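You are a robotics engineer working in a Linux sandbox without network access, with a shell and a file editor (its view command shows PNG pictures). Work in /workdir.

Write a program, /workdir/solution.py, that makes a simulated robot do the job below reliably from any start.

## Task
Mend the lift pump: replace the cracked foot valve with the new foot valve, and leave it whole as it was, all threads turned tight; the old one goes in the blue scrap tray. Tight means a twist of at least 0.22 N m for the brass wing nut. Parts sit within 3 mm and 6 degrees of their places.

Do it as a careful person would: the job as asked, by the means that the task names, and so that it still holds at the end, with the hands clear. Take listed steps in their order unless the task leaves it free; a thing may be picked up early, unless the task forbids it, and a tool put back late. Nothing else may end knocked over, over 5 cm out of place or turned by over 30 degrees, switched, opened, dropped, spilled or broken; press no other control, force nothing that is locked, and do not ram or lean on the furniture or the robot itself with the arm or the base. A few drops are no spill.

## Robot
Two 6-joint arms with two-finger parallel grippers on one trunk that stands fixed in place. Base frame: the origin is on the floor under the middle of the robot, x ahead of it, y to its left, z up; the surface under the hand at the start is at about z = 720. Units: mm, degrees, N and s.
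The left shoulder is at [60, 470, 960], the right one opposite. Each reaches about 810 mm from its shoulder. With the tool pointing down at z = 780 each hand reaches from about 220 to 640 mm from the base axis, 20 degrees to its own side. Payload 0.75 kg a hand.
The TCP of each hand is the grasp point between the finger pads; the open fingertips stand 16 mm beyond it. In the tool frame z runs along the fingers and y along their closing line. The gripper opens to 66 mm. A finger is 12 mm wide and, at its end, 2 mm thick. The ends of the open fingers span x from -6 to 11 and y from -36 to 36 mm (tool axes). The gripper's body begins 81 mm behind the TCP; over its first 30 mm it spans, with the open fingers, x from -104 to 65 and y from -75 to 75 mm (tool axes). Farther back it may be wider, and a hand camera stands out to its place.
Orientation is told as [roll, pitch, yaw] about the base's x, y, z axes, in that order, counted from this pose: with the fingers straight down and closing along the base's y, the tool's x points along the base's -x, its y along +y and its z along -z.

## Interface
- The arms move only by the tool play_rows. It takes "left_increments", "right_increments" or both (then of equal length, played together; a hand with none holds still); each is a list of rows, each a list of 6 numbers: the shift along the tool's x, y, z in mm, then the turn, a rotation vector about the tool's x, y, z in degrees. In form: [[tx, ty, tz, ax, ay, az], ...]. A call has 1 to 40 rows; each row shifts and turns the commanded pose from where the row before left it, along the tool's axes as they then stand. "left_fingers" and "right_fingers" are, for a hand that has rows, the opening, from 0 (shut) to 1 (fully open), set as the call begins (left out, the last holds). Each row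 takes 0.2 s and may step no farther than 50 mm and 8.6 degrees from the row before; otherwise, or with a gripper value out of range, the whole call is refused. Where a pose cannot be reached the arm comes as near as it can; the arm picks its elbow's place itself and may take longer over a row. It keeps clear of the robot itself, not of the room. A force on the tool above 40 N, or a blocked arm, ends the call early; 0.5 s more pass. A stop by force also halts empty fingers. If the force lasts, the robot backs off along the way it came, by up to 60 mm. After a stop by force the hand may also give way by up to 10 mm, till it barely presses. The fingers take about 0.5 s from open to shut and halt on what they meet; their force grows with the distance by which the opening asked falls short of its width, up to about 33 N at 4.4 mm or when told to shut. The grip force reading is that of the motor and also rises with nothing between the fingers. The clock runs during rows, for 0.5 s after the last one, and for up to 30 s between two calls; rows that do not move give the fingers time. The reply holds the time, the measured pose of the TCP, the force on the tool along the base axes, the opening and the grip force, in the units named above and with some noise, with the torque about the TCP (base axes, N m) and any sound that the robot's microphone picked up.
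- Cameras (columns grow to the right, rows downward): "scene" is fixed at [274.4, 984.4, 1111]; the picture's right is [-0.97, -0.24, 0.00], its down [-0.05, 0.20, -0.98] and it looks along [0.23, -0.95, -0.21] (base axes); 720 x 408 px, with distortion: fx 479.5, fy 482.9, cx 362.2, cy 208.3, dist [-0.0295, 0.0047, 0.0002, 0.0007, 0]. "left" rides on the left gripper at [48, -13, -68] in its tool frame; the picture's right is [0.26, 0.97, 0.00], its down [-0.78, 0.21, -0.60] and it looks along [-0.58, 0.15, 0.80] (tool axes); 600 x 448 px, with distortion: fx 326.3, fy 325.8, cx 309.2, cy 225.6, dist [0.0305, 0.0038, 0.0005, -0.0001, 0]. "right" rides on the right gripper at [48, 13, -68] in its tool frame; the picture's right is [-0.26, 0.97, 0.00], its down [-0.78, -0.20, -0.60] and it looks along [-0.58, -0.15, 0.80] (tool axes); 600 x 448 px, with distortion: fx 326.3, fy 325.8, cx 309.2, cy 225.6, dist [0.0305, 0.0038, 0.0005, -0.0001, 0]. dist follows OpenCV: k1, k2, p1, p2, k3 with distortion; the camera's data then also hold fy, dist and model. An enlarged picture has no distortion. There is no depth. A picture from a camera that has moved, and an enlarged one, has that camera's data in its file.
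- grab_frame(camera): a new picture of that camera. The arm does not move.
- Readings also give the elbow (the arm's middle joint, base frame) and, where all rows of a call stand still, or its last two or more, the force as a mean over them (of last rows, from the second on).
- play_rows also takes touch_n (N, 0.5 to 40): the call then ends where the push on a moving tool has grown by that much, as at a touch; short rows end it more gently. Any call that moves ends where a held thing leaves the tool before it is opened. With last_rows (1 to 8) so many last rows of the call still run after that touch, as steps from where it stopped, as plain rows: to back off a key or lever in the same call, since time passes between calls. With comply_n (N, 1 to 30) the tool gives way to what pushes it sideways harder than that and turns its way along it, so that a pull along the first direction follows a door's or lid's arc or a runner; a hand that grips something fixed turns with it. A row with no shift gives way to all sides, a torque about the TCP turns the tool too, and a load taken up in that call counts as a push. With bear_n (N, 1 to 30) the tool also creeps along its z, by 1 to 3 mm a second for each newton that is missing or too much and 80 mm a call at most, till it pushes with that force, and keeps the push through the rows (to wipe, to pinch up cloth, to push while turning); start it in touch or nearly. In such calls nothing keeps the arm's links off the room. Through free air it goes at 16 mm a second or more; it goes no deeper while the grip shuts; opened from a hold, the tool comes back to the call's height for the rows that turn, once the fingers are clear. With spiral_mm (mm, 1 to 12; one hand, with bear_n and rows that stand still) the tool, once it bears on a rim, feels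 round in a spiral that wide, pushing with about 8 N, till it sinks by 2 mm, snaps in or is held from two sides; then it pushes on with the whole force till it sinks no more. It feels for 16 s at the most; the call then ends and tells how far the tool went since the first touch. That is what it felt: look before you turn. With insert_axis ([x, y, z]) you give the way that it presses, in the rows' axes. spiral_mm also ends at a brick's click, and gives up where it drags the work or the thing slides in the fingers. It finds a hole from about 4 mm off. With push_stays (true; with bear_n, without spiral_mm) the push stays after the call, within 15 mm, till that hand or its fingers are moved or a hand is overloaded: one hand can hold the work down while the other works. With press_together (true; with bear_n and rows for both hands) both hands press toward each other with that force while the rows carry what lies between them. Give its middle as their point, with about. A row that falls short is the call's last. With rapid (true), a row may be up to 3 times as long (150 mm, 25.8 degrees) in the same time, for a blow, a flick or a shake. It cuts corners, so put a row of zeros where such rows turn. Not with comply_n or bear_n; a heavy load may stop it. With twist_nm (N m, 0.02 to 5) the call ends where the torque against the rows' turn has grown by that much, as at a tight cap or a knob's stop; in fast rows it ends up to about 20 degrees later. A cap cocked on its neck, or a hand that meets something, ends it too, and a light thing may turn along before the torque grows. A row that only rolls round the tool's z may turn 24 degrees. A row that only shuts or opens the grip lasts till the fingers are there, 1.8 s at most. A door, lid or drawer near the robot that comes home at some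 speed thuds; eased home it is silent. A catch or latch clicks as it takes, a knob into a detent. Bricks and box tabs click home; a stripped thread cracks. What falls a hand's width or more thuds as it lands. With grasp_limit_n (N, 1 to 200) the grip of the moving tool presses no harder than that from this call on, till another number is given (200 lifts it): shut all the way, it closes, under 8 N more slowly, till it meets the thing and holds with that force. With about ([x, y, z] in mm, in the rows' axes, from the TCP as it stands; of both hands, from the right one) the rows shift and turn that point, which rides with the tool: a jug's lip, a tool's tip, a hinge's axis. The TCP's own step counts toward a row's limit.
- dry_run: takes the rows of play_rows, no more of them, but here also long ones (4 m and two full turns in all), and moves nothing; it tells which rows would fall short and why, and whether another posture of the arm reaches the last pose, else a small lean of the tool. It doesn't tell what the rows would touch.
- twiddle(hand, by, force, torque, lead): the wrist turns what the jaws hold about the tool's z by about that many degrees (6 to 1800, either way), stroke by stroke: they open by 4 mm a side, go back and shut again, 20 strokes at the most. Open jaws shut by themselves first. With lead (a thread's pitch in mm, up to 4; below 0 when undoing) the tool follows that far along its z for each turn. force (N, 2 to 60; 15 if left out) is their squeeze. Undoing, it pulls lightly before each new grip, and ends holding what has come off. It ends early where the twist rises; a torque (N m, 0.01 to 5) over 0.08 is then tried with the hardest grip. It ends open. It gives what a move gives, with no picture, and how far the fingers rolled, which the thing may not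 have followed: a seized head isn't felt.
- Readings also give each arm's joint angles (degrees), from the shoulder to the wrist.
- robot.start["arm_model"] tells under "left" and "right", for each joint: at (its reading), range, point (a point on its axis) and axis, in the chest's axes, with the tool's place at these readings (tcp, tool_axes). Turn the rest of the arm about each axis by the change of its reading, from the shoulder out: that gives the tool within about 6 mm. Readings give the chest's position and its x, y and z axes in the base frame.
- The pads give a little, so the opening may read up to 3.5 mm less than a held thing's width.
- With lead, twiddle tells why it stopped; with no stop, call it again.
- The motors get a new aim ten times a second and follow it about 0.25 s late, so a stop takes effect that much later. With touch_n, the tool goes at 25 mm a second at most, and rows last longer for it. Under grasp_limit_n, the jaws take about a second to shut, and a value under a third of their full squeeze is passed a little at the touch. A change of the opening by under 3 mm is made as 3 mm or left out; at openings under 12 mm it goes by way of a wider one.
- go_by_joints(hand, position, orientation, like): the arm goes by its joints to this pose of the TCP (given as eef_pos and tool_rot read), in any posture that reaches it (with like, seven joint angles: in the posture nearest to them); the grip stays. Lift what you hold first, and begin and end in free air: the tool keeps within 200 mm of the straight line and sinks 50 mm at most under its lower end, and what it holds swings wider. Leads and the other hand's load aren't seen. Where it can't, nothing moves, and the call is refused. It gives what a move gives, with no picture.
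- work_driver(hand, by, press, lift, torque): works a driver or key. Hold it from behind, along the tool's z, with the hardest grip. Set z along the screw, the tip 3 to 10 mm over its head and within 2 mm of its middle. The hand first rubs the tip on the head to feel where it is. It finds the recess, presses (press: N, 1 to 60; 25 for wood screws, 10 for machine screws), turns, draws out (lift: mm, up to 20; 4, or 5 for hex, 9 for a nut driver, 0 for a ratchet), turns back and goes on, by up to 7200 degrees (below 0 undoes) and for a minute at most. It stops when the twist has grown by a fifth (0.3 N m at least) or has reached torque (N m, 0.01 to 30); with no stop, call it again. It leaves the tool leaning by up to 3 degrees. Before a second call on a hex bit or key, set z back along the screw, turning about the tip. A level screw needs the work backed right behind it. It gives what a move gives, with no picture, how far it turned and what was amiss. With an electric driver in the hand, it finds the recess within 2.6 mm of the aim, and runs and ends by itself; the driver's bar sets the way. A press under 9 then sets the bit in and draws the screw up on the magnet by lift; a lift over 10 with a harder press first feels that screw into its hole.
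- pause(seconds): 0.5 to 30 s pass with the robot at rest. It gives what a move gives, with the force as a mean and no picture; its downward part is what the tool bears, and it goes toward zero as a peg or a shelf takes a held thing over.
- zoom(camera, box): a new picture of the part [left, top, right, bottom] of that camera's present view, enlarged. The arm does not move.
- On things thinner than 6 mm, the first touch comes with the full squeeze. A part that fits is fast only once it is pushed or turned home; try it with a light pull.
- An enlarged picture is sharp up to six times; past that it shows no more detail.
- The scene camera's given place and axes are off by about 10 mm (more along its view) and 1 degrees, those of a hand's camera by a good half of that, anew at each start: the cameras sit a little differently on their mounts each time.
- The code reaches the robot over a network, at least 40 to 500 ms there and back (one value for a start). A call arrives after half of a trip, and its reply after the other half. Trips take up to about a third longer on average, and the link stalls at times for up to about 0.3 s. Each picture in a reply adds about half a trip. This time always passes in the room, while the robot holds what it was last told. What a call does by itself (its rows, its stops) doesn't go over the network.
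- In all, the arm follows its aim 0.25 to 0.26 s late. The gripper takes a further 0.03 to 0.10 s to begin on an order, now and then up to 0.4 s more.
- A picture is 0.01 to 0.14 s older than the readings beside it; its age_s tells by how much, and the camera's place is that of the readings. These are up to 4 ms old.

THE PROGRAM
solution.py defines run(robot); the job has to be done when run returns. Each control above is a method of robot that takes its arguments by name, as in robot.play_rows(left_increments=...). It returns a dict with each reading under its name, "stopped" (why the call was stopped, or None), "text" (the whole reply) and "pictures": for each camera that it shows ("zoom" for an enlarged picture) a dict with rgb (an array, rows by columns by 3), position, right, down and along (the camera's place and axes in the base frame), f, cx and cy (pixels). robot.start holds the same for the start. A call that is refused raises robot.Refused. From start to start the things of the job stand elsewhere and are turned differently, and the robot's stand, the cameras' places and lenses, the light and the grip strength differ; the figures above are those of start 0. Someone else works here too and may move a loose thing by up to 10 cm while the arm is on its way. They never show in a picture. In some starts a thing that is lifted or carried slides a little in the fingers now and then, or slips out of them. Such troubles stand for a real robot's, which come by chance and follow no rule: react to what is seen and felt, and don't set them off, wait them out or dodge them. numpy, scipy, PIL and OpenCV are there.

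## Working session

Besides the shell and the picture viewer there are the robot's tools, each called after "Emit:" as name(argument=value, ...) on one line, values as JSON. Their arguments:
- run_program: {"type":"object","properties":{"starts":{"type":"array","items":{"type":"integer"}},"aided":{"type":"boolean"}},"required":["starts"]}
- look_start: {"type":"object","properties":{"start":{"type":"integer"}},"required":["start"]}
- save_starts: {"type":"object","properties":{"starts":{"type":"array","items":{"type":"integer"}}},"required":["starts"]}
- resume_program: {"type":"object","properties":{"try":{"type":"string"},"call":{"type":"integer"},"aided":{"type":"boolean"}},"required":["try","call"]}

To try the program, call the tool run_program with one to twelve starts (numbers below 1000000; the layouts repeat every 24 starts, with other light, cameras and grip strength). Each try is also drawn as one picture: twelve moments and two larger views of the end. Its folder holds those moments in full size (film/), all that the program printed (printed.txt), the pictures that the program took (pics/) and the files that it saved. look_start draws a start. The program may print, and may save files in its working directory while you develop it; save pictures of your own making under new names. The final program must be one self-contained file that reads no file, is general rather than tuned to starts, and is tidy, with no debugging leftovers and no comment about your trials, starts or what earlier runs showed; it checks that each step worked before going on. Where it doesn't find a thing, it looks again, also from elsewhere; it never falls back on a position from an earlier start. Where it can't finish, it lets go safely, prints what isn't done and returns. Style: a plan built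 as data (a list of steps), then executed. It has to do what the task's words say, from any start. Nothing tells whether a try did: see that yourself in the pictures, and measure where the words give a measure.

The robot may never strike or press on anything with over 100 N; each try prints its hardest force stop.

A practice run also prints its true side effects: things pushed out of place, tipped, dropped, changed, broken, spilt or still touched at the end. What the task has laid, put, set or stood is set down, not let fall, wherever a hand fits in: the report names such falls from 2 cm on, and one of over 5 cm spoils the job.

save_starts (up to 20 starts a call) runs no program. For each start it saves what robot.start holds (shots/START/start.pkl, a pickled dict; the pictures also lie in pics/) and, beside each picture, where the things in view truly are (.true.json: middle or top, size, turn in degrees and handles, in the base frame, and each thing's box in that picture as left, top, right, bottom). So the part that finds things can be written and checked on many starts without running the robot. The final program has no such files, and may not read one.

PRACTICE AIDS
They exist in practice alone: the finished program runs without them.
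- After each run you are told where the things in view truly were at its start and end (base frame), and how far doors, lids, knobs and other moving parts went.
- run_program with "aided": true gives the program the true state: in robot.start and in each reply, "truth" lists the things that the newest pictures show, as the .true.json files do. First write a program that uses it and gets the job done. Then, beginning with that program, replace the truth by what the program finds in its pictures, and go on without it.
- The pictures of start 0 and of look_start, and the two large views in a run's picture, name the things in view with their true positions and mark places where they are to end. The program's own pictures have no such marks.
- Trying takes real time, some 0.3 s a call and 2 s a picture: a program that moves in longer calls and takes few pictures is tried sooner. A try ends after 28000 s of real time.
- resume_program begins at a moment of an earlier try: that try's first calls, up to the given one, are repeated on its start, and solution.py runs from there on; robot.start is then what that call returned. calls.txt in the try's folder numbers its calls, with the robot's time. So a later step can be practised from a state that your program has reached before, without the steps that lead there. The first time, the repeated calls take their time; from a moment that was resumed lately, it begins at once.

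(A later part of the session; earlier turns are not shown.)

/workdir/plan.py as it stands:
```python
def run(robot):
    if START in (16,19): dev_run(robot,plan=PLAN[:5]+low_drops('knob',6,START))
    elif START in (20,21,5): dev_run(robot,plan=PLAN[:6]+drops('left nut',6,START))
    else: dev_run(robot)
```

```bash
cd /workdir && ls && cat mk.sh && wc -l src/* && cat src/a_geom.py src/b_model.py
```

```text
__pycache__
base.py
build.sh
cams0.pkl
dev.py
dimfit.py
dims.py
e1.py
ed.py
fl.py
hooks.py
kin.py
lg.sh
lib.py
ln.sh
mk.sh
model.py
mont.py
old_arm.py
old_work.py
pics
plan.py
plot.py
rp.py
runs
scen.py
shots
sl.py
sm.sh
smoke.py
solution.py
src
src_026
start0
t1.py
t10.py
t11.py
t12.py
t2.py
t3.py
t4.py
t5.py
t6.py
t7.py
t8.py
t9.py
tab.py
tr.py
v
vis.py
x1.py
x2.py
x3.py
x4.py
x5.py
x6.py
y1.py
y2.py
y3.py
#!/bin/bash
cd /workdir; ./build.sh "$(cat scen.py)
$(cat plan.py)"
  186 src/a_geom.py
  106 src/b_model.py
  164 src/c_view.py
  110 src/d_find.py
  327 src/e_arm.py
  179 src/f_bench.py
  388 src/g_hand.py
  433 src/h_job.py
 1893 total
import re
from typing import NamedTuple

import cv2
import numpy as np
from scipy.spatial import ConvexHull
from scipy.spatial.transform import Rotation as Rot

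# ---------------------------------------------------------------- poses (4 x 4; mm and degrees)

DOWN = np.diag([-1.0, 1.0, -1.0, 1.0])


def pose(shift=(0, 0, 0), turn=(0, 0, 0)):
    T = np.eye(4)
    T[:3, :3] = Rot.from_rotvec(turn, degrees=True).as_matrix()
    T[:3, 3] = shift
    return T


def nudge(x):
    return pose(x[:3], x[3:6])


def upright(x, y, z, yaw=0.0):
    return pose((x, y, z), (0, 0, yaw))


def inv(T):
    out = np.eye(4)
    out[:3, :3] = T[:3, :3].T
    out[:3, 3] = -T[:3, :3].T @ T[:3, 3]
    return out


def apply(T, points):
    return np.asarray(points, float) @ T[:3, :3].T + T[:3, 3]


def turn_of(T):
    return Rot.from_matrix(T[:3, :3]).as_rotvec(degrees=True)


def six(T):
    return np.r_[T[:3, 3], turn_of(T)]


def yaw_of(T):
    """Heading of the y axis, counted from the world's y; good for parts and for the tool."""
    return np.degrees(np.arctan2(-T[0, 1], T[1, 1]))


def lean_of(T):
    return np.degrees(np.arccos(min(1.0, abs(T[2, 2]))))


def swing_of(T):
    """The turn that leans the tool from straight down to this pose."""
    axis = np.cross((0, 0, -1), T[:3, 2])
    return axis * lean_of(T) / (norm(axis) + 1e-12)


def tilt_of(T):
    return np.degrees(np.arccos(np.clip(T[2, 2], -1, 1)))


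def wrap(angle, period=360.0):
    return (angle + period / 2) % period - period / 2


def shifted(T, shift):
    return pose(shift) @ T


def raised(T, height):
    return shifted(T, (0, 0, height))


def gap(T, goal):
    return np.r_[goal[:3, 3] - T[:3, 3], turn_of(goal @ inv(T))]


def norm(v):
    return np.linalg.norm(v, axis=-1)


def ramp(x, low, high):
    return np.clip((x - low) / (high - low), 0, 1)


# ---------------------------------------------------------------- shapes

NONE, WOOD, GREEN, BRASS, RED, STEEL, LEATHER, BLUE, DARK, PAPER = range(10)


class Hull:
    """A convex lump of one paint. One painted NONE is a hole in the other lumps of its part."""

    def __init__(self, points, paint, traced=True):
        self.points, self.paint, self.traced = np.asarray(points, float), paint, traced
        hull = ConvexHull(self.points)
        planes, face = np.unique(np.round(hull.equations, 5) + 0.0, axis=0, return_inverse=True)
        self.normals, self.offsets = planes[:, :3], -planes[:, 3]
        self.middle = (self.points.min(0) + self.points.max(0)) / 2
        self.radius = norm(self.points - self.middle).max()
        edges = np.array([(*np.delete(hull.simplices[i], k), face[i], face[j])
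                          for i, near in enumerate(hull.neighbors) for k, j in enumerate(near) if j > i])
        bend = np.sum(self.normals[edges[:, 2]] * self.normals[edges[:, 3]], 1)
        self.edges, self.sharp = edges[bend < 0.99999], bend[bend < 0.99999] < 0.8

    def span(self, eye, rays):
        """Distances at which unit rays from the eye enter and leave."""
        enter, leave = np.full(len(rays), np.inf), np.full(len(rays), -np.inf)
        to = self.middle - eye
        near = np.nonzero(to @ to - (rays @ to) ** 2 < self.radius ** 2)[0]
        slope = rays[near] @ self.normals.T
        t = (self.offsets - self.normals @ eye) / np.where(np.abs(slope) < 1e-12, 1e-12, slope)
        enter[near] = np.where(slope < 0, t, 0).max(1, initial=0)
        leave[near] = np.where(slope >= 0, t, 1e9).min(1, initial=1e9)
        return enter, leave

    def distance(self, points):
        """How far, at the least, the nearest of the points lies outside."""
        near = points[norm(points - self.middle) < self.radius + 40]
        return (near @ self.normals.T - self.offsets).max(1).min(initial=40.0)

    def outline(self, eye):
        """The edges that can show as lines from the eye, as pairs of point numbers."""
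        front = (self.normals @ eye > self.offsets)[self.edges[:, 2:]]
        shown = (front[:, 0] != front[:, 1]) | (self.sharp & (front[:, 0] | (self.paint == NONE)))
        return self.edges[shown, :2]


def ring(r, z, at=(0, 0), n=48):
    a = np.arange(n) * 2 * np.pi / n
    r *= 2 / (1 + np.cos(np.pi / n))
    return np.c_[at[0] + r * np.cos(a), at[1] + r * np.sin(a), np.full(n, z)]


def turned(profile, paint, at=(0, 0), n=48, traced=True):
    return Hull(np.vstack([ring(r, z, at, n) for r, z in profile]), paint, traced)


def drum(r, z0, z1, paint, at=(0, 0), n=48, traced=True):
    return turned([(r, z0), (r, z1)], paint, at, n, traced)


def prism(corners, z0, z1, paint, traced=True):
    return Hull([(x, y, z) for x, y in corners for z in (z0, z1)], paint, traced)


def box(xs, ys, zs, paint=DARK, traced=True):
    return prism([(x, y) for x in xs for y in ys], *zs, paint, traced)


def rounded(half_x, half_y, r, z):
    return np.vstack([ring(r, z, (sx * (half_x - r), sy * (half_y - r)), 16) for sx in (1, -1) for sy in (1, -1)])


def pipe(a, b, r, paint, traced=True):
    R = Rot.align_vectors([np.subtract(b, a)], [[0, 0, 1]])[0].as_matrix()
    return Hull(np.vstack([ring(r, 0, n=24) @ R.T + end for end in (a, b)]), paint, traced)


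def skin(hulls):
    """Points a few mm apart along the edges of a shape."""
    points = np.vstack([np.linspace(a, b, 2 + int(norm(a - b) / 4))
                        for h in hulls if h.paint != NONE for a, b in h.points[h.edges[:, :2]]])
    return points[np.unique(np.round(points / 4), axis=0, return_index=True)[1]]


def cast(bodies, rays):
    """Depth, paint and body number of the first hit of each ray; bodies are (hulls, pose in the camera)."""
    depth, paint, who = np.full(len(rays), np.inf), np.zeros(len(rays), int), np.full(len(rays), -1)
    for i, (hulls, T) in enumerate(bodies):
        eye, local = inv(T)[:3, 3], rays @ T[:3, :3]
        holes = [h.span(eye, local) for h in hulls if h.paint == NONE]
        for h in hulls:
            if h.paint == NONE:
                continue
            enter, leave = h.span(eye, local)
            for hole_in, hole_out in holes + holes[-2::-1]:
                enter = np.where((hole_in <= enter + 0.05) & (enter < hole_out), hole_out, enter)
            hit = (enter < leave - 0.05) & (enter < depth)
            depth[hit], paint[hit], who[hit] = enter[hit], h.paint, i
    return depth, paint, who


# ---------------------------------------------------------------- the pump's parts
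# The world frame is the pump's: origin on the table under its axis, the spout toward -x, the tie rods on y.
# A part's own origin is the middle of its underside.

TABLE_Z = 720.0
ROD_Y, ROD_TOP, PLUNGER_STROKE = 52.0, 162.0, 59.0
PITCH, THREAD_TOP = 1.25, 159.4
PLATE, PLATE_TOP = np.array([65.0, 100.0]), 20.0
TRAY, TRAY_FLOOR = np.array([47.0, 62.0]), 4.0
SIDES = (1, -1)


def base_shape():
    """The wooden plate with its label, the foot with its inlet pipe, and the tie rods on their lugs."""
    plate = [(sx * (PLATE[0] - chamfer), sy * (PLATE[1] - chamfer), z) for sx in SIDES for sy in SIDES
             for chamfer, z in ((0, 0), (0, PLATE_TOP - 1.5), (1.5, PLATE_TOP))]
    lugs = [np.vstack([ring(9, z, (0, side * ROD_Y), 24) for z in (20, 32)]
                      + [(x, side * 28, z) for x in (-22, 22) for z in (20, 32)]) for side in SIDES]
    return [Hull(plate, WOOD), box((-63.3, -41), (-50.3, 10), (19, 20.1), PAPER),
            drum(38, 20, 48.5, GREEN), drum(29.5, 36, 48.5, NONE), pipe((35, 0, 30), (85, 0, 30), 7, BRASS, traced=False),
            *[Hull(lug, GREEN, traced=False) for lug in lugs],
            *[turned([(3.9, 32), (3.9, ROD_TOP - 0.3), (3.6, ROD_TOP)], STEEL, (0, side * ROD_Y), 24) for side in SIDES]]


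def valve_shape(disc, boss):
    return [drum(27, 0, 4, disc), turned([(11, 4), (11, 21.5), (9.5, 23)], boss, n=32)]


def barrel_shape():
    elbow = pose((-52.1, 0, 61.3))
    spout = [apply(elbow @ pose(turn=(0, -bend - 90, 0)), ring(7.85, on, (10.3, 0), 24))
             for bend, on in ((0, -26.1), (0, 0), (30, 0), (60, 0), (60, 14))]
    return [drum(28, 0, 100, GREEN), drum(23, 0, 100, NONE), pipe((-26, 0, 71.6), (-32.5, 0, 71.6), 9.2, GREEN),
            *[Hull(np.vstack(pair), GREEN) for pair in zip(spout, spout[1:])]]


def head_shape():
    web = [(-8.3, -ROD_Y), (8.3, -ROD_Y), (26.7, 0), (8.3, ROD_Y), (-8.3, ROD_Y), (-26.7, 0)]
    return [drum(28.8, 0, 12, GREEN), *[drum(12.9, 0, 12, GREEN, (0, side * ROD_Y), 32) for side in SIDES],
            prism(web, 0, 12, GREEN), drum(12.9, 12, 24, BRASS, n=32), drum(5.7, 0, 24, NONE, n=24),
            *[drum(4.5, 0, 12, NONE, (0, side * ROD_Y), 24) for side in SIDES]]


def nut_shape():
    wing = [(8, 2), (8, 12), (12.4, 25), (19.6, 25), (22, 17.8), (18.1, 10), (12, 2)]
    return [drum(9.45, 0, 12.9, BRASS, n=32), drum(4.2, 0, 12.9, NONE, n=24),
            *[Hull([(x, side * y, z) for x in (-2.2, 2.2) for y, z in wing], BRASS) for side in SIDES]]


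def tray_shape():
    return [Hull(np.vstack([rounded(*TRAY, 11, 0), *(rounded(*TRAY + 3, 14, z) for z in (4, 28))]), BLUE),
            Hull(np.vstack([rounded(*TRAY, 11, z) for z in (TRAY_FLOOR, 28)]), NONE)]


SHAPES = {
    "base": base_shape(),
    "old valve": valve_shape(DARK, GREEN),
    "new valve": valve_shape(LEATHER, BRASS),
    "barrel": barrel_shape(),
    "plunger": [drum(22.5, 0, 22, LEATHER), turned([(5, 22), (5, 129.5), (3.5, 131)], STEEL, n=24)],
    "head": head_shape(),
    "left nut": nut_shape(),
    "right nut": nut_shape(),
    "knob": [drum(11.9, 0, 16, RED), turned([(11.9, 16), (17.9, 19.5), (17.9, 31.2), (10.6, 37)], RED)],
    "tray": tray_shape(),
}
SKINS = {name: skin(hulls) for name, hulls in SHAPES.items()}
BOUNDS = {name: box(*zip(points.min(0), points.max(0))) for name, points in SKINS.items()}
SEATS = {"base": np.eye(4), "old valve": upright(0, 0, 36), "new valve": upright(0, 0, 36), "barrel": upright(0, 0, 40),
         "plunger": upright(0, 0, 59), "head": upright(0, 0, 140), "left nut": upright(0, ROD_Y, 152),
         "right nut": upright(0, -ROD_Y, 152), "knob": upright(0, 0, 174)}

# The fingertips stand 16 mm beyond the TCP, and their middle lies a little toward the camera.
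TIP = np.array([3.5, 0.0, 16.0])
FULL_OPENING = 66.0


def finger_shape(side):
    def section(up):
        return [(x, side * y, 16 - up) for x in (-1.44 - 0.37 * up, 8.46 + 0.2 * up)
                for y in (-0.2 + 0.1 * up, 1.6 + 0.43 * up)]
    knuckle = [(14 + 15 * np.cos(a), side * y, -47 + 15 * np.sin(a))
               for a in np.arange(12) * np.pi / 6 for y in (8, 25)]
    return [Hull(section(0) + section(48), DARK),
            Hull(knuckle + section(48) + [(-30, side * 8, -55), (-30, side * 28, -55)], DARK, traced=False),
            box((-16, 21), (side * 8, side * 28), (-75, -58), traced=False)]


FINGERS = {side: finger_shape(side) for side in SIDES}


def hand_shape(camera_side):
    """The hand behind its fingers: rail, motor, wrist, a bracket with its housing, and the camera on its stalk."""
    return [box((-19, 20), (-76, 76), (-98, -73)), box((-36, 18), (-19, 19), (-130, -86)), box((-40, 22), (-32, 32), (-200, -126)),
            Hull([(x, y, z) for x, z in ((-36, -86), (-72, -113), (-72, -135), (-36, -135)) for y in (-17, 17)], DARK),
            Hull([(x, y, z) for x, z in ((-68, -113), (-106, -94), (-122, -118), (-80, -138)) for y in (-25, 25)], DARK),
            box((20, 66), (3 * camera_side, 23 * camera_side), (-97, -74))]


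HANDS = {"left": hand_shape(-1), "right": hand_shape(1)}


def finger_bodies(mount, opening):
    return [(FINGERS[s], inv(mount) @ pose((0, s * opening / 2, 0))) for s in SIDES]
```

```bash
cd /workdir && cat src/e_arm.py
```

```text
# ---------------------------------------------------------------- the arm

class Trouble(Exception):
    """Something did not work."""


class Slip(Trouble):
    """A part has left the fingers."""


class Cramped(Trouble):
    """The hand has no room for its usual grasp."""


class Chain:
    """The arm's six joints as the robot describes them; the last counts to the left, seen from over the tool."""
    USED = [0, 1, 3, 4, 5, 6]

    def __init__(self, start, hand):
        model, chest = start["arm_model"][hand], np.array(start["chest position"], float)
        self.tool = pose(model["tcp"] + chest, Rot.from_matrix(np.array(model["tool_axes"]).T).as_rotvec(degrees=True))
        self.points, self.axes = np.array(model["point"])[self.USED] + chest, np.array(model["axis"])[self.USED]
        self.signs = np.r_[np.ones(5), -np.sign(self.axes[5] @ self.tool[:3, 2])]
        self.zero, self.ranges = np.array(model["at"])[self.USED] * self.signs, np.array(model["range"])[self.USED]
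        self.points[5], self.axes[5] = self.tool[:3, 3], -self.tool[:3, 2]
        self.axes /= norm(self.axes)[:, None]

    def forward(self, q):
        """The tool's pose and how it moves with each joint, per degree."""
        T, points, axes = np.eye(4), [], []
        turns = Rot.from_rotvec(self.axes * (q - self.zero)[:, None], degrees=True).as_matrix()
        for point, axis, R in zip(self.points, self.axes, turns):
            points.append(apply(T, point))
            axes.append(T[:3, :3] @ axis)
            joint = np.eye(4)
            joint[:3, :3], joint[:3, 3] = R, point - R @ point
            T = T @ joint
        T = T @ self.tool
        return T, np.vstack([np.radians(np.cross(axes, T[:3, 3] - points)).T, np.transpose(axes)])

    def spare(self, q):
        """How many degrees the joints keep from their ends, and the wrist from being straight."""
        return min((q - self.ranges[:, 0]).min(), (self.ranges[:, 1] - q).min(), q[4] - 12)

    def inverse(self, goal, q):
        for _ in range(20):
            T, J = self.forward(q)
            step = np.linalg.solve(J.T @ J + 1e-4 * np.eye(6), J.T @ gap(T, goal))
            q = q + step / max(1.0, np.abs(step).max() / 20)
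            if np.abs(step).max() < 1e-2:
                break
        return q


class Calibration:
    """A Kalman filter for where the hand and its camera truly are, given the joint readings."""
    STAND, ZEROS, SAG, MOUNT, LOCAL = slice(0, 6), slice(6, 11), slice(11, 14), slice(14, 20), slice(20, 26)
    LOCAL_SPREAD = np.array([0.6, 0.6, 0.6, 0.2, 0.2, 0.2])

    def __init__(self, chain, origin, mount, mount_cov):
        self.chain, self.stand0, self.mount0 = chain, inv(origin), mount
        self.x = np.zeros(26)
        self.cov = np.diag(np.r_[25, 25, 4, 0.3, 0.3, 6, 1, 1.5, 2.5, 2.5, 2.5, 0.4, 0.4, 0.4,
                                 np.zeros(6), self.LOCAL_SPREAD] ** 2)
        self.cov[self.MOUNT, self.MOUNT] = mount_cov
        self.last_q = None

    def stand(self, x=None):
        """The robot's base frame in the world."""
        return nudge((self.x if x is None else x)[self.STAND]) @ self.stand0

    def mount(self, x=None):
        """The camera on the hand."""
        return self.mount0 @ nudge((self.x if x is None else x)[self.MOUNT])

    def tool(self, q, x=None):
        x = self.x if x is None else x
        lever = self.chain.forward(q)[1][2, [1, 2, 4]] / 8
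        bent = q + np.r_[0, x[self.ZEROS]]
        bent[[1, 2, 4]] += x[self.SAG] * lever
        return self.stand(x) @ self.chain.forward(bent)[0] @ nudge(x[self.LOCAL])

    def camera(self, q, x=None):
        return self.tool(q, x) @ self.mount(x)

    def joints(self, goal, q):
        """The readings at which the tool will truly be at the goal."""
        for _ in range(3):
            q = self.chain.inverse(self.chain.forward(q)[0] @ inv(self.tool(q)) @ goal, q)
        return q

    def expect(self, q):
        """The camera's pose at these readings, and a root of its covariance."""
        kept = 0.0 if self.last_q is None else np.exp(-0.05 - np.abs(q - self.last_q).max() / 25)
        fade = np.r_[np.ones(20), np.full(6, kept)]
        self.x, self.cov, self.last_q = self.x * fade, self.cov * np.outer(fade, fade), q
        self.cov[self.LOCAL, self.LOCAL] += np.diag(self.LOCAL_SPREAD ** 2) * (1 - kept ** 2)
        camera = self.camera(q)
        self.slopes = np.array([six(inv(camera) @ self.camera(q, self.x + d)) for d in np.eye(26) * 1e-3]).T * 1e3
        self.root = np.linalg.cholesky(self.slopes @ self.cov @ self.slopes.T)
        return camera, self.root

    def learn(self, x, cov):
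        """Takes in what a picture said of the pose last expected, in units of that root."""
        gain = self.cov @ np.linalg.solve(self.root, self.slopes).T
        self.x = self.x + gain @ x
        self.cov = self.cov - gain @ (np.eye(6) - cov) @ gain.T


class Arm:
    """Moves one arm to true poses.

    Each joint is a spring that sticks within a band. Its aim is the wanted reading, plus its droop, plus the
    band in the way it goes, plus the stretch that makes the tool push up or down with the wanted force.
    """
    BAND = np.array([0.33, 0.72, 0.5, 0.12, 0.2, 0.3])
    DROOP = np.array([0.0, -0.75, 0.4, 0.0, -0.45, 0.0])
    STIFFNESS = np.array([43.0, 265.0, 227.0, 20.0, 37.0, 22.0])  # N m a radian
    WRIST, REACH, ROLL = np.array([0.0, 0.0, -200.0]), 592.0, 171.0

    def __init__(self, robot, hand):
        self.robot, self.hand = robot, hand
        self.chain = Chain(robot.start, hand)
        self.heard = []
        self.read(robot.start)
        self.aim, self.droop, self.way, self.load = self.q.copy(), self.DROOP.copy(), np.zeros(6), 0.0
        self.given_mount = inv(self.chain.forward(self.q)[0]) @ View(robot.start["pictures"][hand]).given
        self.calibration = Calibration(self.chain, upright(0, 0, TABLE_Z), self.given_mount, np.eye(6))

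    def read(self, reply):
        self.reply = reply
        self.heard += re.findall(r"heard: (.*)", reply["text"])
        T = np.eye(4)
        T[:3, :3] = Rot.from_euler("xyz", self.reading("tool_rot"), degrees=True).as_matrix()
        T = shifted(T @ DOWN, self.reading("eef_pos"))
        q = self.reading("joint angles")[Chain.USED] * self.chain.signs
        there, J = self.chain.forward(q)
        weight = np.array([0.5, 0.5, 0.5, 0.7, 0.7, 0.7])
        self.q = q + np.linalg.lstsq(np.vstack([J * weight[:, None], np.eye(6)]),
                                     np.r_[gap(there, T) * weight, np.zeros(6)], rcond=None)[0]

    def reading(self, name):
        return np.array(self.reply[f"{self.hand}_{name}"], float)

    @property
    def opening(self):
        return float(self.reading("grip_width"))

    @property
    def tool(self):
        return self.calibration.tool(self.q)

    @property
    def shoulder(self):
        return apply(self.calibration.stand(), self.chain.points[1])

    def picture(self):
        """A new view of the hand's camera, and the joint readings that go with it."""
        view = View(self.robot.grab_frame(camera=self.hand)["pictures"][self.hand])
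        return view, self.chain.inverse(view.given @ inv(self.given_mount), self.q)

    def stretch(self, goal):
        return norm(apply(goal, self.WRIST) - self.shoulder)

    def azimuth(self, point):
        to = np.asarray(point)[:2] - self.shoulder[:2]
        return np.degrees(np.arctan2(to[1], to[0]))

    def roll_at(self, goal):
        """About what the last joint reads at a pose."""
        bias = self.calibration.x[Calibration.ZEROS][-1]
        return wrap(yaw_of(goal) - self.azimuth(apply(goal, self.WRIST)) - bias)

    def can_take(self, goal):
        """Whether the joints keep well clear of their ends at a pose."""
        return self.chain.spare(self.calibration.joints(goal, np.r_[self.q[:3], 0, 80, self.roll_at(goal)])) > 10

    def within_reach(self, goal):
        """The pose, leant outward about the fingertips by as much as the arm needs to reach it."""
        pivot = upright(*apply(goal, TIP), self.azimuth(goal[:3, 3]))
        for _ in range(30):
            excess = self.stretch(goal) - self.REACH
            if excess < 0.02:
                return goal
            goal = pivot @ pose(turn=(0, -min(excess / 3.8, 3), 0)) @ inv(pivot) @ goal
            if lean_of(goal) > 60:
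                break
        raise Trouble("a place is out of reach")

    def play(self, aims, opening=None, **options):
        """Plays rows through these joint aims. Gives why it stopped, if it did."""
        if opening is not None:
            options[f"{self.hand}_fingers"] = float(np.clip(opening / FULL_OPENING, 0, 1))
        last, steps = self.aim, []
        for aim in aims:
            whole = six(inv(self.chain.forward(last)[0]) @ self.chain.forward(aim)[0])
            only_roll = np.abs(aim - last)[:5].max() < 1e-9
            rows = abs(aim - last)[5] / 23 if only_roll else max(norm(whole[:3]) / 45, norm(whole[3:]) / 8)
            steps += list(np.linspace(last, aim, max(1, int(np.ceil(rows))) + 1)[1:])
            last = aim
        poses = [self.chain.forward(q)[0] for q in [self.aim] + steps]
        rows = [np.round(six(inv(a) @ b), 5).tolist() for a, b in zip(poses, poses[1:])]
        for first in range(0, len(rows), 40):
            self.read(self.robot.play_rows(**{f"{self.hand}_increments": rows[first:first + 40]}, **options))
            self.aim = steps[min(first + 40, len(steps)) - 1]
            if self.reply["stopped"]:
                self.aim, self.way = self.q.copy(), np.zeros(6)
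                if "left the tool" in self.reply["stopped"]:
                    raise Slip("a part slipped out of the fingers")
                return self.reply["stopped"]
        return None

    def line(self, start, goal, speed):
        """Poses a row apart on the straight way between two; between far different leans the tool comes upright."""
        shift, swings = goal[:3, 3] - start[:3, 3], (swing_of(start), swing_of(goal))
        level = [pose(turn=-swing) @ T for swing, T in zip(swings, (start, goal))]
        spin = wrap(yaw_of(level[1]) - yaw_of(level[0]))
        spin += 360 * np.round((self.roll_at(level[1]) - self.roll_at(level[0]) - spin) / 360)
        change = norm(swings[1] - swings[0])
        dip = ramp(change, 20, 40)
        n = int(np.ceil(max(norm(shift) / (speed * 0.2), abs(spin) / 7.5, change * (1 + dip) / 3, 1e-3) * 1.3))
        t = np.arange(1, n + 1) / n
        for s in t - 0.3 * np.sin(2 * np.pi * t) / (2 * np.pi):
            swing = (swings[0] * (1 - s) + swings[1] * s) * (1 - dip * np.sin(np.pi * s))
            between = pose(turn=swing) @ upright(0, 0, 0, spin * s) @ level[0]
            between[:3, 3] = start[:3, 3] + shift * s
            yield self.within_reach(between)

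    def path(self, goals, speed):
        """Joint readings along straight lines through the goals."""
        path = [self.q]
        for start, goal in zip([self.tool, *goals], goals):
            for between in self.line(start, goal, speed):
                path.append(self.calibration.joints(between, path[-1]))
        if min(map(self.chain.spare, path[1:])) < min(self.chain.spare(self.q), 0) - 1:
            raise Trouble("the joints cannot go that way")
        return path[1:]

    def offset(self, q, lift=0.0):
        """What to add to the readings q to hold them against the droop, the load and this further force."""
        return self.droop + (self.load + lift) * self.chain.forward(q)[1][2] * 3.283 / self.STIFFNESS

    def follow(self, path, opening=None, learn=0.0, **options):
        """Plays a path of readings. In free air it may learn how far the joints hang back."""
        aims, anchor, run = [], self.q.copy(), np.zeros(6)
        for before, q, after in zip([self.q] + path, path, path[1:] + path[-1:]):
            going = np.abs(after - anchor) > 0.1
            way = np.where(going, np.sign(after - anchor), self.way)
            anchor, run = np.where(going, q, anchor), np.where(way == self.way, run, 0) + np.abs(q - before)
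            self.way = way
            aims.append(q + self.offset(q) + way * self.BAND)
        stopped = self.play(aims + aims[-1:], opening, **options)
        if not stopped:
            self.droop += learn * (run > 0.5) * (path[-1] - self.q)
        return stopped

    def move(self, *goals, speed=150.0, opening=None):
        """Goes through the goals in free air."""
        stopped = self.follow(self.path(goals, speed), opening, learn=0.5)
        if stopped:
            raise Trouble(f"the arm was stopped: {stopped}")
        if norm(self.tool[:3, 3] - self.within_reach(goals[-1])[:3, 3]) > 15:
            raise Trouble("the arm did not get to where it was sent")

    def feel(self, *goals, speed=30.0):
        """Goes through the goals as far as what it touches lets it."""
        return self.follow(self.path(goals, speed))

    def settle(self, goal, within=0.7, tries=3):
        """Comes down on a goal in free air, all joints running, till the readings agree with it."""
        for _ in range(tries):
            off = gap(self.tool, goal)
            if norm(off[:2]) < within and abs(off[2]) < 2 and norm(off[3:]) < 0.8:
                return
            q = self.calibration.joints(goal, self.q)
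            back = self.calibration.joints(self.within_reach(raised(goal, 15)), q) - q
            back = np.where(back < -0.05, -1, 1) * np.maximum(np.abs(back), 0.8)
            start = [self.q + (q + back - self.q) * s for s in (0.5, 1)]
            stopped = self.follow(start + [q + back * s for s in (1, 0.85, 0.6, 0.35, 0.15, 0.04, 0)], learn=0.85)
            if stopped:
                raise Trouble(f"the arm was stopped: {stopped}")

    def touch_up(self, goal):
        """Makes good what the joints' friction has left of a way to a goal."""
        for _ in range(3):
            off = gap(self.tool, goal)
            if norm(off[:2]) < 1.6 and abs(off[2]) < 2:
                return
            missing = self.calibration.joints(goal, self.q) - self.q
            self.droop += 0.6 * missing.clip(-0.5, 0.5) * (np.sign(missing) == self.way)
            self.feel(goal)

    def rub(self, radius):
        """Goes round in a widening spiral and comes back to the middle."""
        tool, turns = self.tool, np.arange(1, 25) / 8
        reach = radius * np.minimum(0.25 + turns / 2.5, (3 - turns) * 2).clip(0, 1)
        goals = [shifted(tool, (r * np.cos(a), r * np.sin(a), 0)) for r, a in zip(reach, 2 * np.pi * turns)]
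        self.follow([self.calibration.joints(goal, self.q) for goal in goals])

    def bear(self, lift, rows=3, over=None):
        """Pulls up (or, below zero, pushes down) with this force from where the tool stands, or plumb over a pose."""
        q = self.q if over is None else self.calibration.joints(raised(over, self.tool[2, 3] - over[2, 3]), self.q)
        push = self.chain.forward(q)[1][2]
        self.way = np.where(np.abs(push) > 1.5, np.sign(lift * push), 0.0)
        aim = q + self.offset(q, lift) + self.way * self.BAND
        return self.play([*np.linspace(self.aim, aim, rows + 1)[1:], aim])

    def seek(self, force):
        """Has the robot feel round for the hole under the held part. The stop at the end makes the aim known again."""
        down = -self.chain.forward(self.aim)[0][2, :3]
        if not self.play([self.aim] * 2, bear_n=force, spiral_mm=4, insert_axis=down.tolist()):
            deeper = self.chain.inverse(raised(self.chain.forward(self.aim)[0], -30), self.aim)
            self.play([*np.linspace(self.aim, deeper, 21)[1:]], touch_n=1.5)

    def relax(self):
        self.bear(0.0, 1)

    def roll(self, angle, step=23.0, **options):
        """Turns the last joint alone; above zero is to the left, seen from above."""
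        n, self.way[5] = int(np.ceil(abs(angle) / step)), np.sign(angle)
        return self.play([self.aim + np.eye(6)[5] * angle * k / n for k in range(1, n + 1)], **options)

    def grip(self, opening, **options):
        self.play([self.aim] * 3, opening, **options)
        return self.opening
```

```bash
cd /workdir && cat src/h_job.py
```

```text
# ---------------------------------------------------------------- the job

TIGHT_READING = 0.65  # N m at the wrist, its friction included: well over the 0.22 that a nut needs
BARREL_LIFT, BARREL_EXIT = 34.0, (-100, 0, 5)
NUTS = ("left nut", "right nut")


def start_looking(robot):
    """Finds the pump, takes the nearer arm for the work, and learns where its camera sits."""
    arms = [Arm(robot, hand) for hand in ("left", "right")]
    for view, doubt in first_views(robot, arms):
        fit = find_pump(view, raised(view.given, -TABLE_Z), doubt, (500, 0), 550, range(0, 360, 45))
        if fit:
            break
    else:
        raise Trouble("the pump is nowhere to be seen")
    arm, idle = sorted(arms, key=lambda a: norm(a.shoulder[:2] - fit.pump[:2, 3]))
    if abs(idle.tool[1, 3] - idle.shoulder[1]) > 100:
        idle.move(hand_at(380, idle.shoulder[1], max(idle.tool[2, 3] - TIP[2], 300), 0))
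    arm.calibration = Calibration(arm.chain, raised(fit.pump, TABLE_Z), arm.given_mount, np.eye(6))
    return arm


def first_views(robot, arms):
    """Pictures of the table, from more and more places, with how far off each camera may be."""
    scene, hand = [10, 10, 12, 1, 1, 1], [10, 10, 10, 3, 3, 3]
    yield View(robot.start["pictures"]["scene"]), scene
    yield View(robot.grab_frame(camera="scene")["pictures"]["scene"]), scene
    for share in (0.7, 0.35, 1.0):
        for arm in arms:
            arm.move(hand_at(330, share * arm.shoulder[1], 330, 0))
            yield arm.picture()[0], hand


class Job(Handler):
    """The steps of the repair. Each raises Trouble unless it has worked."""

    def measure_pump(self):
        """Learns where the camera sits on the hand, and where the hand truly is, from all sides of the pump."""
        arm, bench = self.arm, self.bench
        for x, y, yaw in ((-150, 0, 0), (-130, 130, -60), (-130, -130, 60), (-220, 0, 0)):
            arm.move(hand_at(x, y, 280, yaw), opening=FULL_OPENING)
            shots = [(arm.picture(), arm.opening)]
            arm.grip(24)
            shots.append((arm.picture(), arm.opening))
            arm.grip(FULL_OPENING)
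            mount = find_mount([(shot[0], opening) for shot, opening in shots], arm.given_mount)
            (view, q), _ = shots[0]
            fit = mount and find_pump(view, arm.calibration.tool(q) @ mount[0], [4, 4, 4, 3, 3, 3], (0, 0), 250, (0, -25, 25))
            if fit:
                break
        else:
            raise Trouble("the hand's camera does not find the pump")
        arm.calibration = Calibration(arm.chain, inv(arm.calibration.stand()) @ fit.pump, *mount)
        good = "base" in bench.look(self.anchors(), shot=(view, q), eye=inv(fit.pump) @ fit.camera)
        for x, y, tips, yaw in ((-60, 130, 225, -75), (-90, -110, 225, 75), (-120, 0, 190, 0)):
            bench.travel(hand_at(x, y, tips, yaw))
            good += "base" in bench.look(self.anchors(), 12)
        if good < 3:
            raise Trouble("the pictures of the pump do not agree")

    def take_off(self, name, loosen):
        """Frees a part from the pump, unless it is free already, and stands it on the table."""
        if self.held != name and not self.is_loose(name):
            loosen(self, name)
        self.park(name)

    def pull_off(self, knob):
        """The knob is a push fit: it draws the plunger up to the head, then comes off."""
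        arm, bench = self.arm, self.bench
        self.reach_for(knob, rise=SEATS[knob][2, 3] + PLUNGER_STROKE + 32 - bench.where(knob)[2, 3])
        self.hold(knob)
        start = raised(arm.tool, SEATS[knob][2, 3] - bench.where(knob)[2, 3])
        bench.put("plunger", raised(SEATS["plunger"], PLUNGER_STROKE))
        arm.load = 4.0
        arm.feel(raised(start, PLUNGER_STROKE))
        arm.load = 0.0
        for pull in (15, 20, 25, 30, 34):
            if arm.bear(pull, 5, start) or arm.tool[2, 3] > start[2, 3] + PLUNGER_STROKE + 12:
                break
        if arm.tool[2, 3] < start[2, 3] + PLUNGER_STROKE + 8:
            bench.put(knob, raised(SEATS[knob], PLUNGER_STROKE))
            raise Trouble("the knob does not come off")
        arm.move(raised(start, PLUNGER_STROKE + 32))
        self.check_hold()

    def lower_plunger(self):
        """Pushes the plunger down by its rod, harder and harder, till it stands on the foot valve."""
        arm, bench, seat = self.arm, self.bench, SEATS["plunger"]
        for _ in range(4):
            self.reach_for("plunger", [seat], 0)
            bottom = raised(arm.tool, seat[2, 3] - bench.where("plunger")[2, 3])
            arm.load = -4.0
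            arm.feel(bottom, speed=25)
            arm.load = 0.0
            for force in (8, 12, 16, 20, 24):
                before = arm.tool[2, 3]
                arm.bear(-force, over=bottom)
                if arm.tool[2, 3] < bottom[2, 3] + 1 and arm.tool[2, 3] > before - 1:
                    break
            bench.put("plunger", raised(seat, max(0, arm.tool[2, 3] - bottom[2, 3])))
            self.back_off()
            if self.sight("plunger") and self.in_seat("plunger", 2.5):
                return
        raise Trouble("the plunger does not go down")

    def nut_grasp(self, nut, way):
        """The grasp across a nut's wings that leaves the wrist most room to turn this way, leant if it is far off."""
        arm, there, grip = self.arm, self.bench.where(nut), GRIPS["nut"]
        tools = [arm.within_reach(there @ grasp_of(nut, yaw, 0)) for yaw in grip.yaws]
        tool = min((T for T in tools if abs(arm.roll_at(T)) < arm.ROLL), key=lambda T: way * arm.roll_at(T))
        if lean_of(tool) < 4:
            return grip, inv(there) @ tool
        deeper = np.clip(there[2, 3] - SEATS[nut][2, 3] - 0.05 * lean_of(tool), -1.5, 2)
        return grip._replace(opening=34), inv(there) @ arm.within_reach(raised(tool, -deeper))

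    def grip_nut(self, nut, way):
        """Takes a nut anew for a stroke this way. Upright fingers just roll back round it; leaning ones are lifted."""
        grip, grasp = self.nut_grasp(nut, way)
        at_nut = norm(gap(self.arm.tool, self.bench.where(nut) @ grasp)[:3]) < 12
        if at_nut and grip == GRIPS["nut"]:
            self.roll_back(nut, way)
        else:
            if at_nut:
                self.back_off()
            self.close_in(nut, lambda: self.nut_grasp(nut, way))
        self.shut_on(nut)

    def roll_back(self, nut, way):
        arm, bench = self.arm, self.bench
        arm.relax()
        arm.grip(GRIPS["nut"].opening)
        for first in (True, False):
            goal = bench.where(nut) @ self.nut_grasp(nut, way)[1]
            angle = arm.roll_at(goal) - arm.roll_at(arm.tool)
            if abs(angle) > 6:
                arm.roll(angle)
            if first and not self.sight(nut):
                raise Trouble(f"the {nut} is not seen on its tie rod")
        arm.touch_up(goal)

    def turn(self, nut, angle, **options):
        """Turns the gripped nut by this angle, or as far as the wrist can. Gives why it stopped, if it did."""
        arm, bench = self.arm, self.bench
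        before, there = arm.q[5], bench.where(nut)
        stopped = arm.roll(np.clip(angle, -arm.ROLL - before, arm.ROLL - before), **options)
        done = arm.q[5] - before
        height = np.clip(there[2, 3] + PITCH * done / 360, SEATS[nut][2, 3], THREAD_TOP)
        bench.put(nut, upright(*SEATS[nut][:2, 3], height, yaw_of(there) + done))
        return stopped

    def comes_off(self, nut):
        """Tries a light pull on the gripped nut."""
        arm, bench = self.arm, self.bench
        arm.relax()
        tool, there = arm.tool, bench.where(nut)
        arm.bear(7)
        if arm.tool[2, 3] < tool[2, 3] + 5:
            arm.relax()
            return False
        bench.put(nut, arm.tool @ inv(tool) @ there)
        self.hold(nut)
        arm.feel(raised(tool, 30))
        return True

    def unscrew(self, nut):
        for _ in range(20):
            self.grip_nut(nut, 1)
            self.turn(nut, 360)
            if self.bench.where(nut)[2, 3] > THREAD_TOP - 1.5 and self.comes_off(nut):
                return self.check_hold()
        raise Trouble(f"the {nut} does not come off")

    def lift_out(self, barrel):
        """Lifts the barrel till its head is off the tie rods, then draws it out between them."""
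        arm, bench = self.arm, self.bench
        for name in ("head", "plunger"):
            bench.put(name, bench.where(barrel) @ inv(SEATS[barrel]) @ SEATS[name], barrel)
        self.reach_for(barrel, rise=BARREL_LIFT)
        self.hold(barrel)
        for _ in range(3):
            arm.feel(raised(arm.tool, SEATS[barrel][2, 3] + BARREL_LIFT - bench.where(barrel)[2, 3]))
            self.check_hold()
            if bench.where("head")[2, 3] > ROD_TOP + 7:
                return arm.move(shifted(arm.tool, BARREL_EXIT), speed=80)
        raise Trouble("the barrel does not come up")

    def is_scrapped(self):
        there = self.bench.where("old valve")
        return self.held != "old valve" and self.bench.over_tray(middle_of("old valve", there)) and there[2, 3] < 35

    def scrap_old_valve(self):
        bench, name = self.bench, "old valve"
        if self.held != name:
            if self.is_scrapped() and not stands(bench.where(name)):
                return
            self.find("tray")
        self.pick_up(name)
        for _ in range(5):
            tray = bench.where("tray")
            places = [T for x in (0, -6, 6) for y in (0, -15, 15) for T in any_way_round(tray @ upright(x, y, TRAY_FLOOR))[::3]]
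            place = self.easiest(name, places, strain=0.3)
            bench.travel(self.tool_for(name, raised(place, 90)))
            self.locate("tray")
            if norm(gap(tray, bench.where("tray"))[:2]) < 12:
                break
        else:
            raise Trouble("the hand could not be lined up with the tray")
        self.set_down(name, bench.where("tray") @ inv(tray) @ place)
        self.locate(name)
        if not self.is_scrapped():
            raise Trouble("the old valve is not in the tray")

    def fit_in(self, name, hover, force, within):
        """Takes a round part, lines it up this high over its seat, and lowers it in."""
        arm, bench = self.arm, self.bench
        self.pick_up(name, any_way_round(SEATS[name]))
        seat = self.easiest(name, any_way_round(raised(SEATS[name], hover + 10))) @ pose((0, 0, -hover - 10))
        bench.travel(self.tool_for(name, raised(seat, hover + 10)))
        for _ in range(4):
            self.line_up(name, raised(seat, hover), 1.1, self.anchors())
            over = arm.tool
            if self.insert(name, seat, force, within):
                bench.put(name, bench.where(name))
                return self.back_off()
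            arm.feel(over)
        raise Trouble(f"the {name} does not go into its place")

    def seat_new_valve(self):
        self.fit_in("new valve", 18, 4, 2.5)
        if not (self.sight("new valve") and self.in_seat("new valve")):
            raise Trouble("the new valve is not in its seat")

    def head_is_threaded(self):
        """Whether both ears of the head are down over the tie rods, not hanging on their ends."""
        if "head" not in self.bench.look({"head": HANGING}, 5):
            raise Trouble("the head is not seen")
        return apply(self.bench.where("head"), [(0, side * ROD_Y, 0) for side in SIDES])[:, 2].max() < ROD_TOP - 2

    def thread_head(self):
        """Lowers the barrel till the head that rides on it has taken both tie rods."""
        arm, bench = self.arm, self.bench
        for _ in range(5):
            self.line_up("head", upright(0, 0, ROD_TOP + 6), 0.8)
            over, riding = arm.tool, bench.places["head"]
            arm.feel(raised(over, ROD_TOP - 6 - bench.where("head")[2, 3]), speed=20)
            for radius in (2.0, 3.5, None):
                if self.head_is_threaded():
                    return
                if radius:
                    arm.rub(radius)
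            arm.feel(over)
            bench.places["head"] = riding
        raise Trouble("the head does not go over the tie rods")

    def seat_barrel(self):
        arm, bench, name = self.arm, self.bench, "barrel"
        if self.held != name and not self.is_loose(name):
            self.lift_out(name)
        self.pick_up(name, [SEATS[name]], BARREL_LIFT)
        over = raised(SEATS["head"], BARREL_LIFT)
        bench.travel(shifted(self.tool_for("head", over), BARREL_EXIT))
        self.check_hold()
        arm.move(raised(self.tool_for("head", over), 5), speed=60)
        self.thread_head()
        for _ in range(4):
            arm.feel(self.tool_for(name, raised(SEATS[name], 12)), speed=20)
            if self.insert(name, SEATS[name], 6, 2.5):
                break
        else:
            raise Trouble("the barrel does not go into its seat")
        for part in ("head", name):
            bench.put(part, bench.where(part))
        bench.put("plunger", SEATS["plunger"])
        self.back_off()
        if not all(self.sight(part) and self.in_seat(part) for part in ("head", name)):
            raise Trouble("the barrel and its head are not down")

    def start_nut(self, nut):
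        """Sets a nut on its tie rod and turns it till the thread holds."""
        arm, bench = self.arm, self.bench
        if self.held != nut and not self.is_loose(nut):
            self.unscrew(nut)
        ways = any_way_round(upright(*SEATS[nut][:2, 3], THREAD_TOP))
        self.pick_up(nut, ways[::3], 25)
        start = self.easiest(nut, [T for T in ways if -10 < arm.roll_at(self.tool_for(nut, T)) < 160])
        bench.travel(self.tool_for(nut, raised(start, 25)))
        for _ in range(5):
            self.line_up(nut, raised(start, 8), 1.0, self.anchors())
            over = arm.tool
            if not self.insert(nut, start, 6, 1.3):
                arm.feel(raised(over, 4))
                continue
            self.turn(nut, -180)
            if not self.comes_off(nut):
                return
        raise Trouble(f"the {nut} does not take its thread")

    def run_down(self, nut):
        """Runs a nut down to just over the head, which one tight nut alone would tip."""
        def angle_left():
            return (self.bench.where(nut)[2, 3] - SEATS[nut][2, 3] - 0.25) / PITCH * 360

        for _ in range(20):
            self.grip_nut(nut, -1)
            if angle_left() < 20 or self.turn(nut, -angle_left(), twist_nm=0.25) or angle_left() < 10:
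                return self.back_off()
        raise Trouble(f"the {nut} does not run down")

    def is_tight(self, nut):
        """Turns the gripped nut on in small steps till the wrist feels the full twist."""
        for _ in range(20):
            if abs(self.arm.reading("wrist_torque")[2]) > TIGHT_READING:
                return True
            self.turn(nut, -4)
        return False

    def tighten(self, nut):
        for _ in range(20):
            self.grip_nut(nut, -1)
            near = self.bench.where(nut)[2, 3] < SEATS[nut][2, 3] + 2
            if self.turn(nut, -360, step=10 if near else 23, twist_nm=0.25) and self.is_tight(nut):
                break
        else:
            raise Trouble(f"the {nut} does not get tight")
        self.back_off()
        if not (self.sight(nut) and self.in_seat(nut, 1.5)):
            raise Trouble(f"the {nut} is tight but not down")

    def put_knob_on(self):
        self.arm.heard.clear()
        if self.held == "knob" or self.is_loose("knob"):
            self.fit_in("knob", 23, 8, 8)

    def press_knob(self):
        """Presses on the knob with shut fingertips, harder and harder, till it snaps home."""
        arm, bench = self.arm, self.bench
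        tip = bench.where("knob")[2, 3] + SKINS["knob"][:, 2].max()
        top = arm.within_reach(hand_at(0, 0, tip, yaw_of(arm.tool), forward=TIP[0]))
        bench.travel(raised(top, 12), 0)
        self.adjust(raised(top, 8), 1.5, "knob")
        arm.feel(top, speed=20)
        for force in (8, 14, 20, 26, 31, 35):
            if any("snap" in sound for sound in arm.heard) or arm.bear(-force, 4, top):
                break
        arm.relax()
        arm.move(raised(top, 30), speed=60)
        arm.grip(FULL_OPENING)
        if not (self.sight("knob") and self.in_seat("knob", 2.5)):
            raise Trouble("the knob is not home")

    def check_tray(self):
        for name in ("tray", "old valve"):
            self.find(name)
        if not self.is_scrapped():
            self.scrap_old_valve()

    def inspect(self):
        """Looks the pump over from three sides, and leaves the hand clear of all."""
        bench, parts = self.bench, ["barrel", "head", "knob", *NUTS]
        seen = set()
        for x, y, yaw in ((-90, -110, 60), (-60, 130, -75), (-130, 0, 0)):
            bench.travel(hand_at(x, y, 250, yaw))
            seen |= set(bench.look({name: ON_ROD if name in NUTS else SHIFTED for name in parts}))
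        for name in parts:
            askew = name in ("barrel", "head") and abs(yaw_of(bench.where(name))) > 6
            if name not in seen or askew or not self.in_seat(name, 3):
                raise Trouble(f"the {name} is not in its place")

    def let_go(self):
        """Leaves the hand empty and clear when the job cannot be finished."""
        if self.held and self.arm.opening > 3:
            self.lay_aside()
        else:
            self.back_off()
        self.bench.travel(hand_at(-130, 0, 250, 0))


PLAN = [
    ("measure the pump", Job.measure_pump),
    ("find the new valve", Job.find, "new valve"),
    ("find the tray", Job.find, "tray"),
    ("pull the knob off", Job.take_off, "knob", Job.pull_off),
    ("push the plunger down", Job.lower_plunger),
    ("unscrew the left wing nut", Job.take_off, "left nut", Job.unscrew),
    ("unscrew the right wing nut", Job.take_off, "right nut", Job.unscrew),
    ("lift off the barrel with its head and plunger", Job.take_off, "barrel", Job.lift_out),
    ("lay the cracked valve in the tray", Job.scrap_old_valve),
    ("seat the new valve", Job.seat_new_valve),
    ("put the barrel back with its head and plunger", Job.seat_barrel),
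    ("start the left wing nut", Job.start_nut, "left nut"),
    ("run the left wing nut down", Job.run_down, "left nut"),
    ("start the right wing nut", Job.start_nut, "right nut"),
    ("screw the right wing nut tight", Job.tighten, "right nut"),
    ("screw the left wing nut tight", Job.tighten, "left nut"),
    ("try the right wing nut again", Job.tighten, "right nut"),
    ("put the knob on the plunger", Job.put_knob_on),
    ("press the knob home", Job.press_knob),
    ("see that the cracked valve lies in the tray", Job.check_tray),
    ("look the pump over", Job.inspect),
]
TRIES = 6


def attempt(job, step, things, refused):
    """Tries a step till it works. Gives the last trouble if it never does."""
    trouble = None
    for number in range(TRIES):
        try:
            if trouble:
                job.recover(trouble, afresh=number % 2 == 0)
            step(job, *things)
            return None
        except (Trouble, refused) as error:
            trouble = error
            print(f"  {trouble}")
    return trouble


def run(robot):
    try:
        job = Job(start_looking(robot))
    except (Trouble, robot.Refused) as trouble:
        return print(f"Nothing is done: {trouble}.")
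    for number, (words, step, *things) in enumerate(PLAN):
        print(words)
        trouble = attempt(job, step, things, robot.Refused)
        if trouble:
            attempt(job, Job.let_go, (), robot.Refused)
            return print(f"Stopped: {trouble}. Not done: {'; '.join(words for words, *_ in PLAN[number:])}.")
    print("The pump is mended and the cracked valve lies in the tray.")
```

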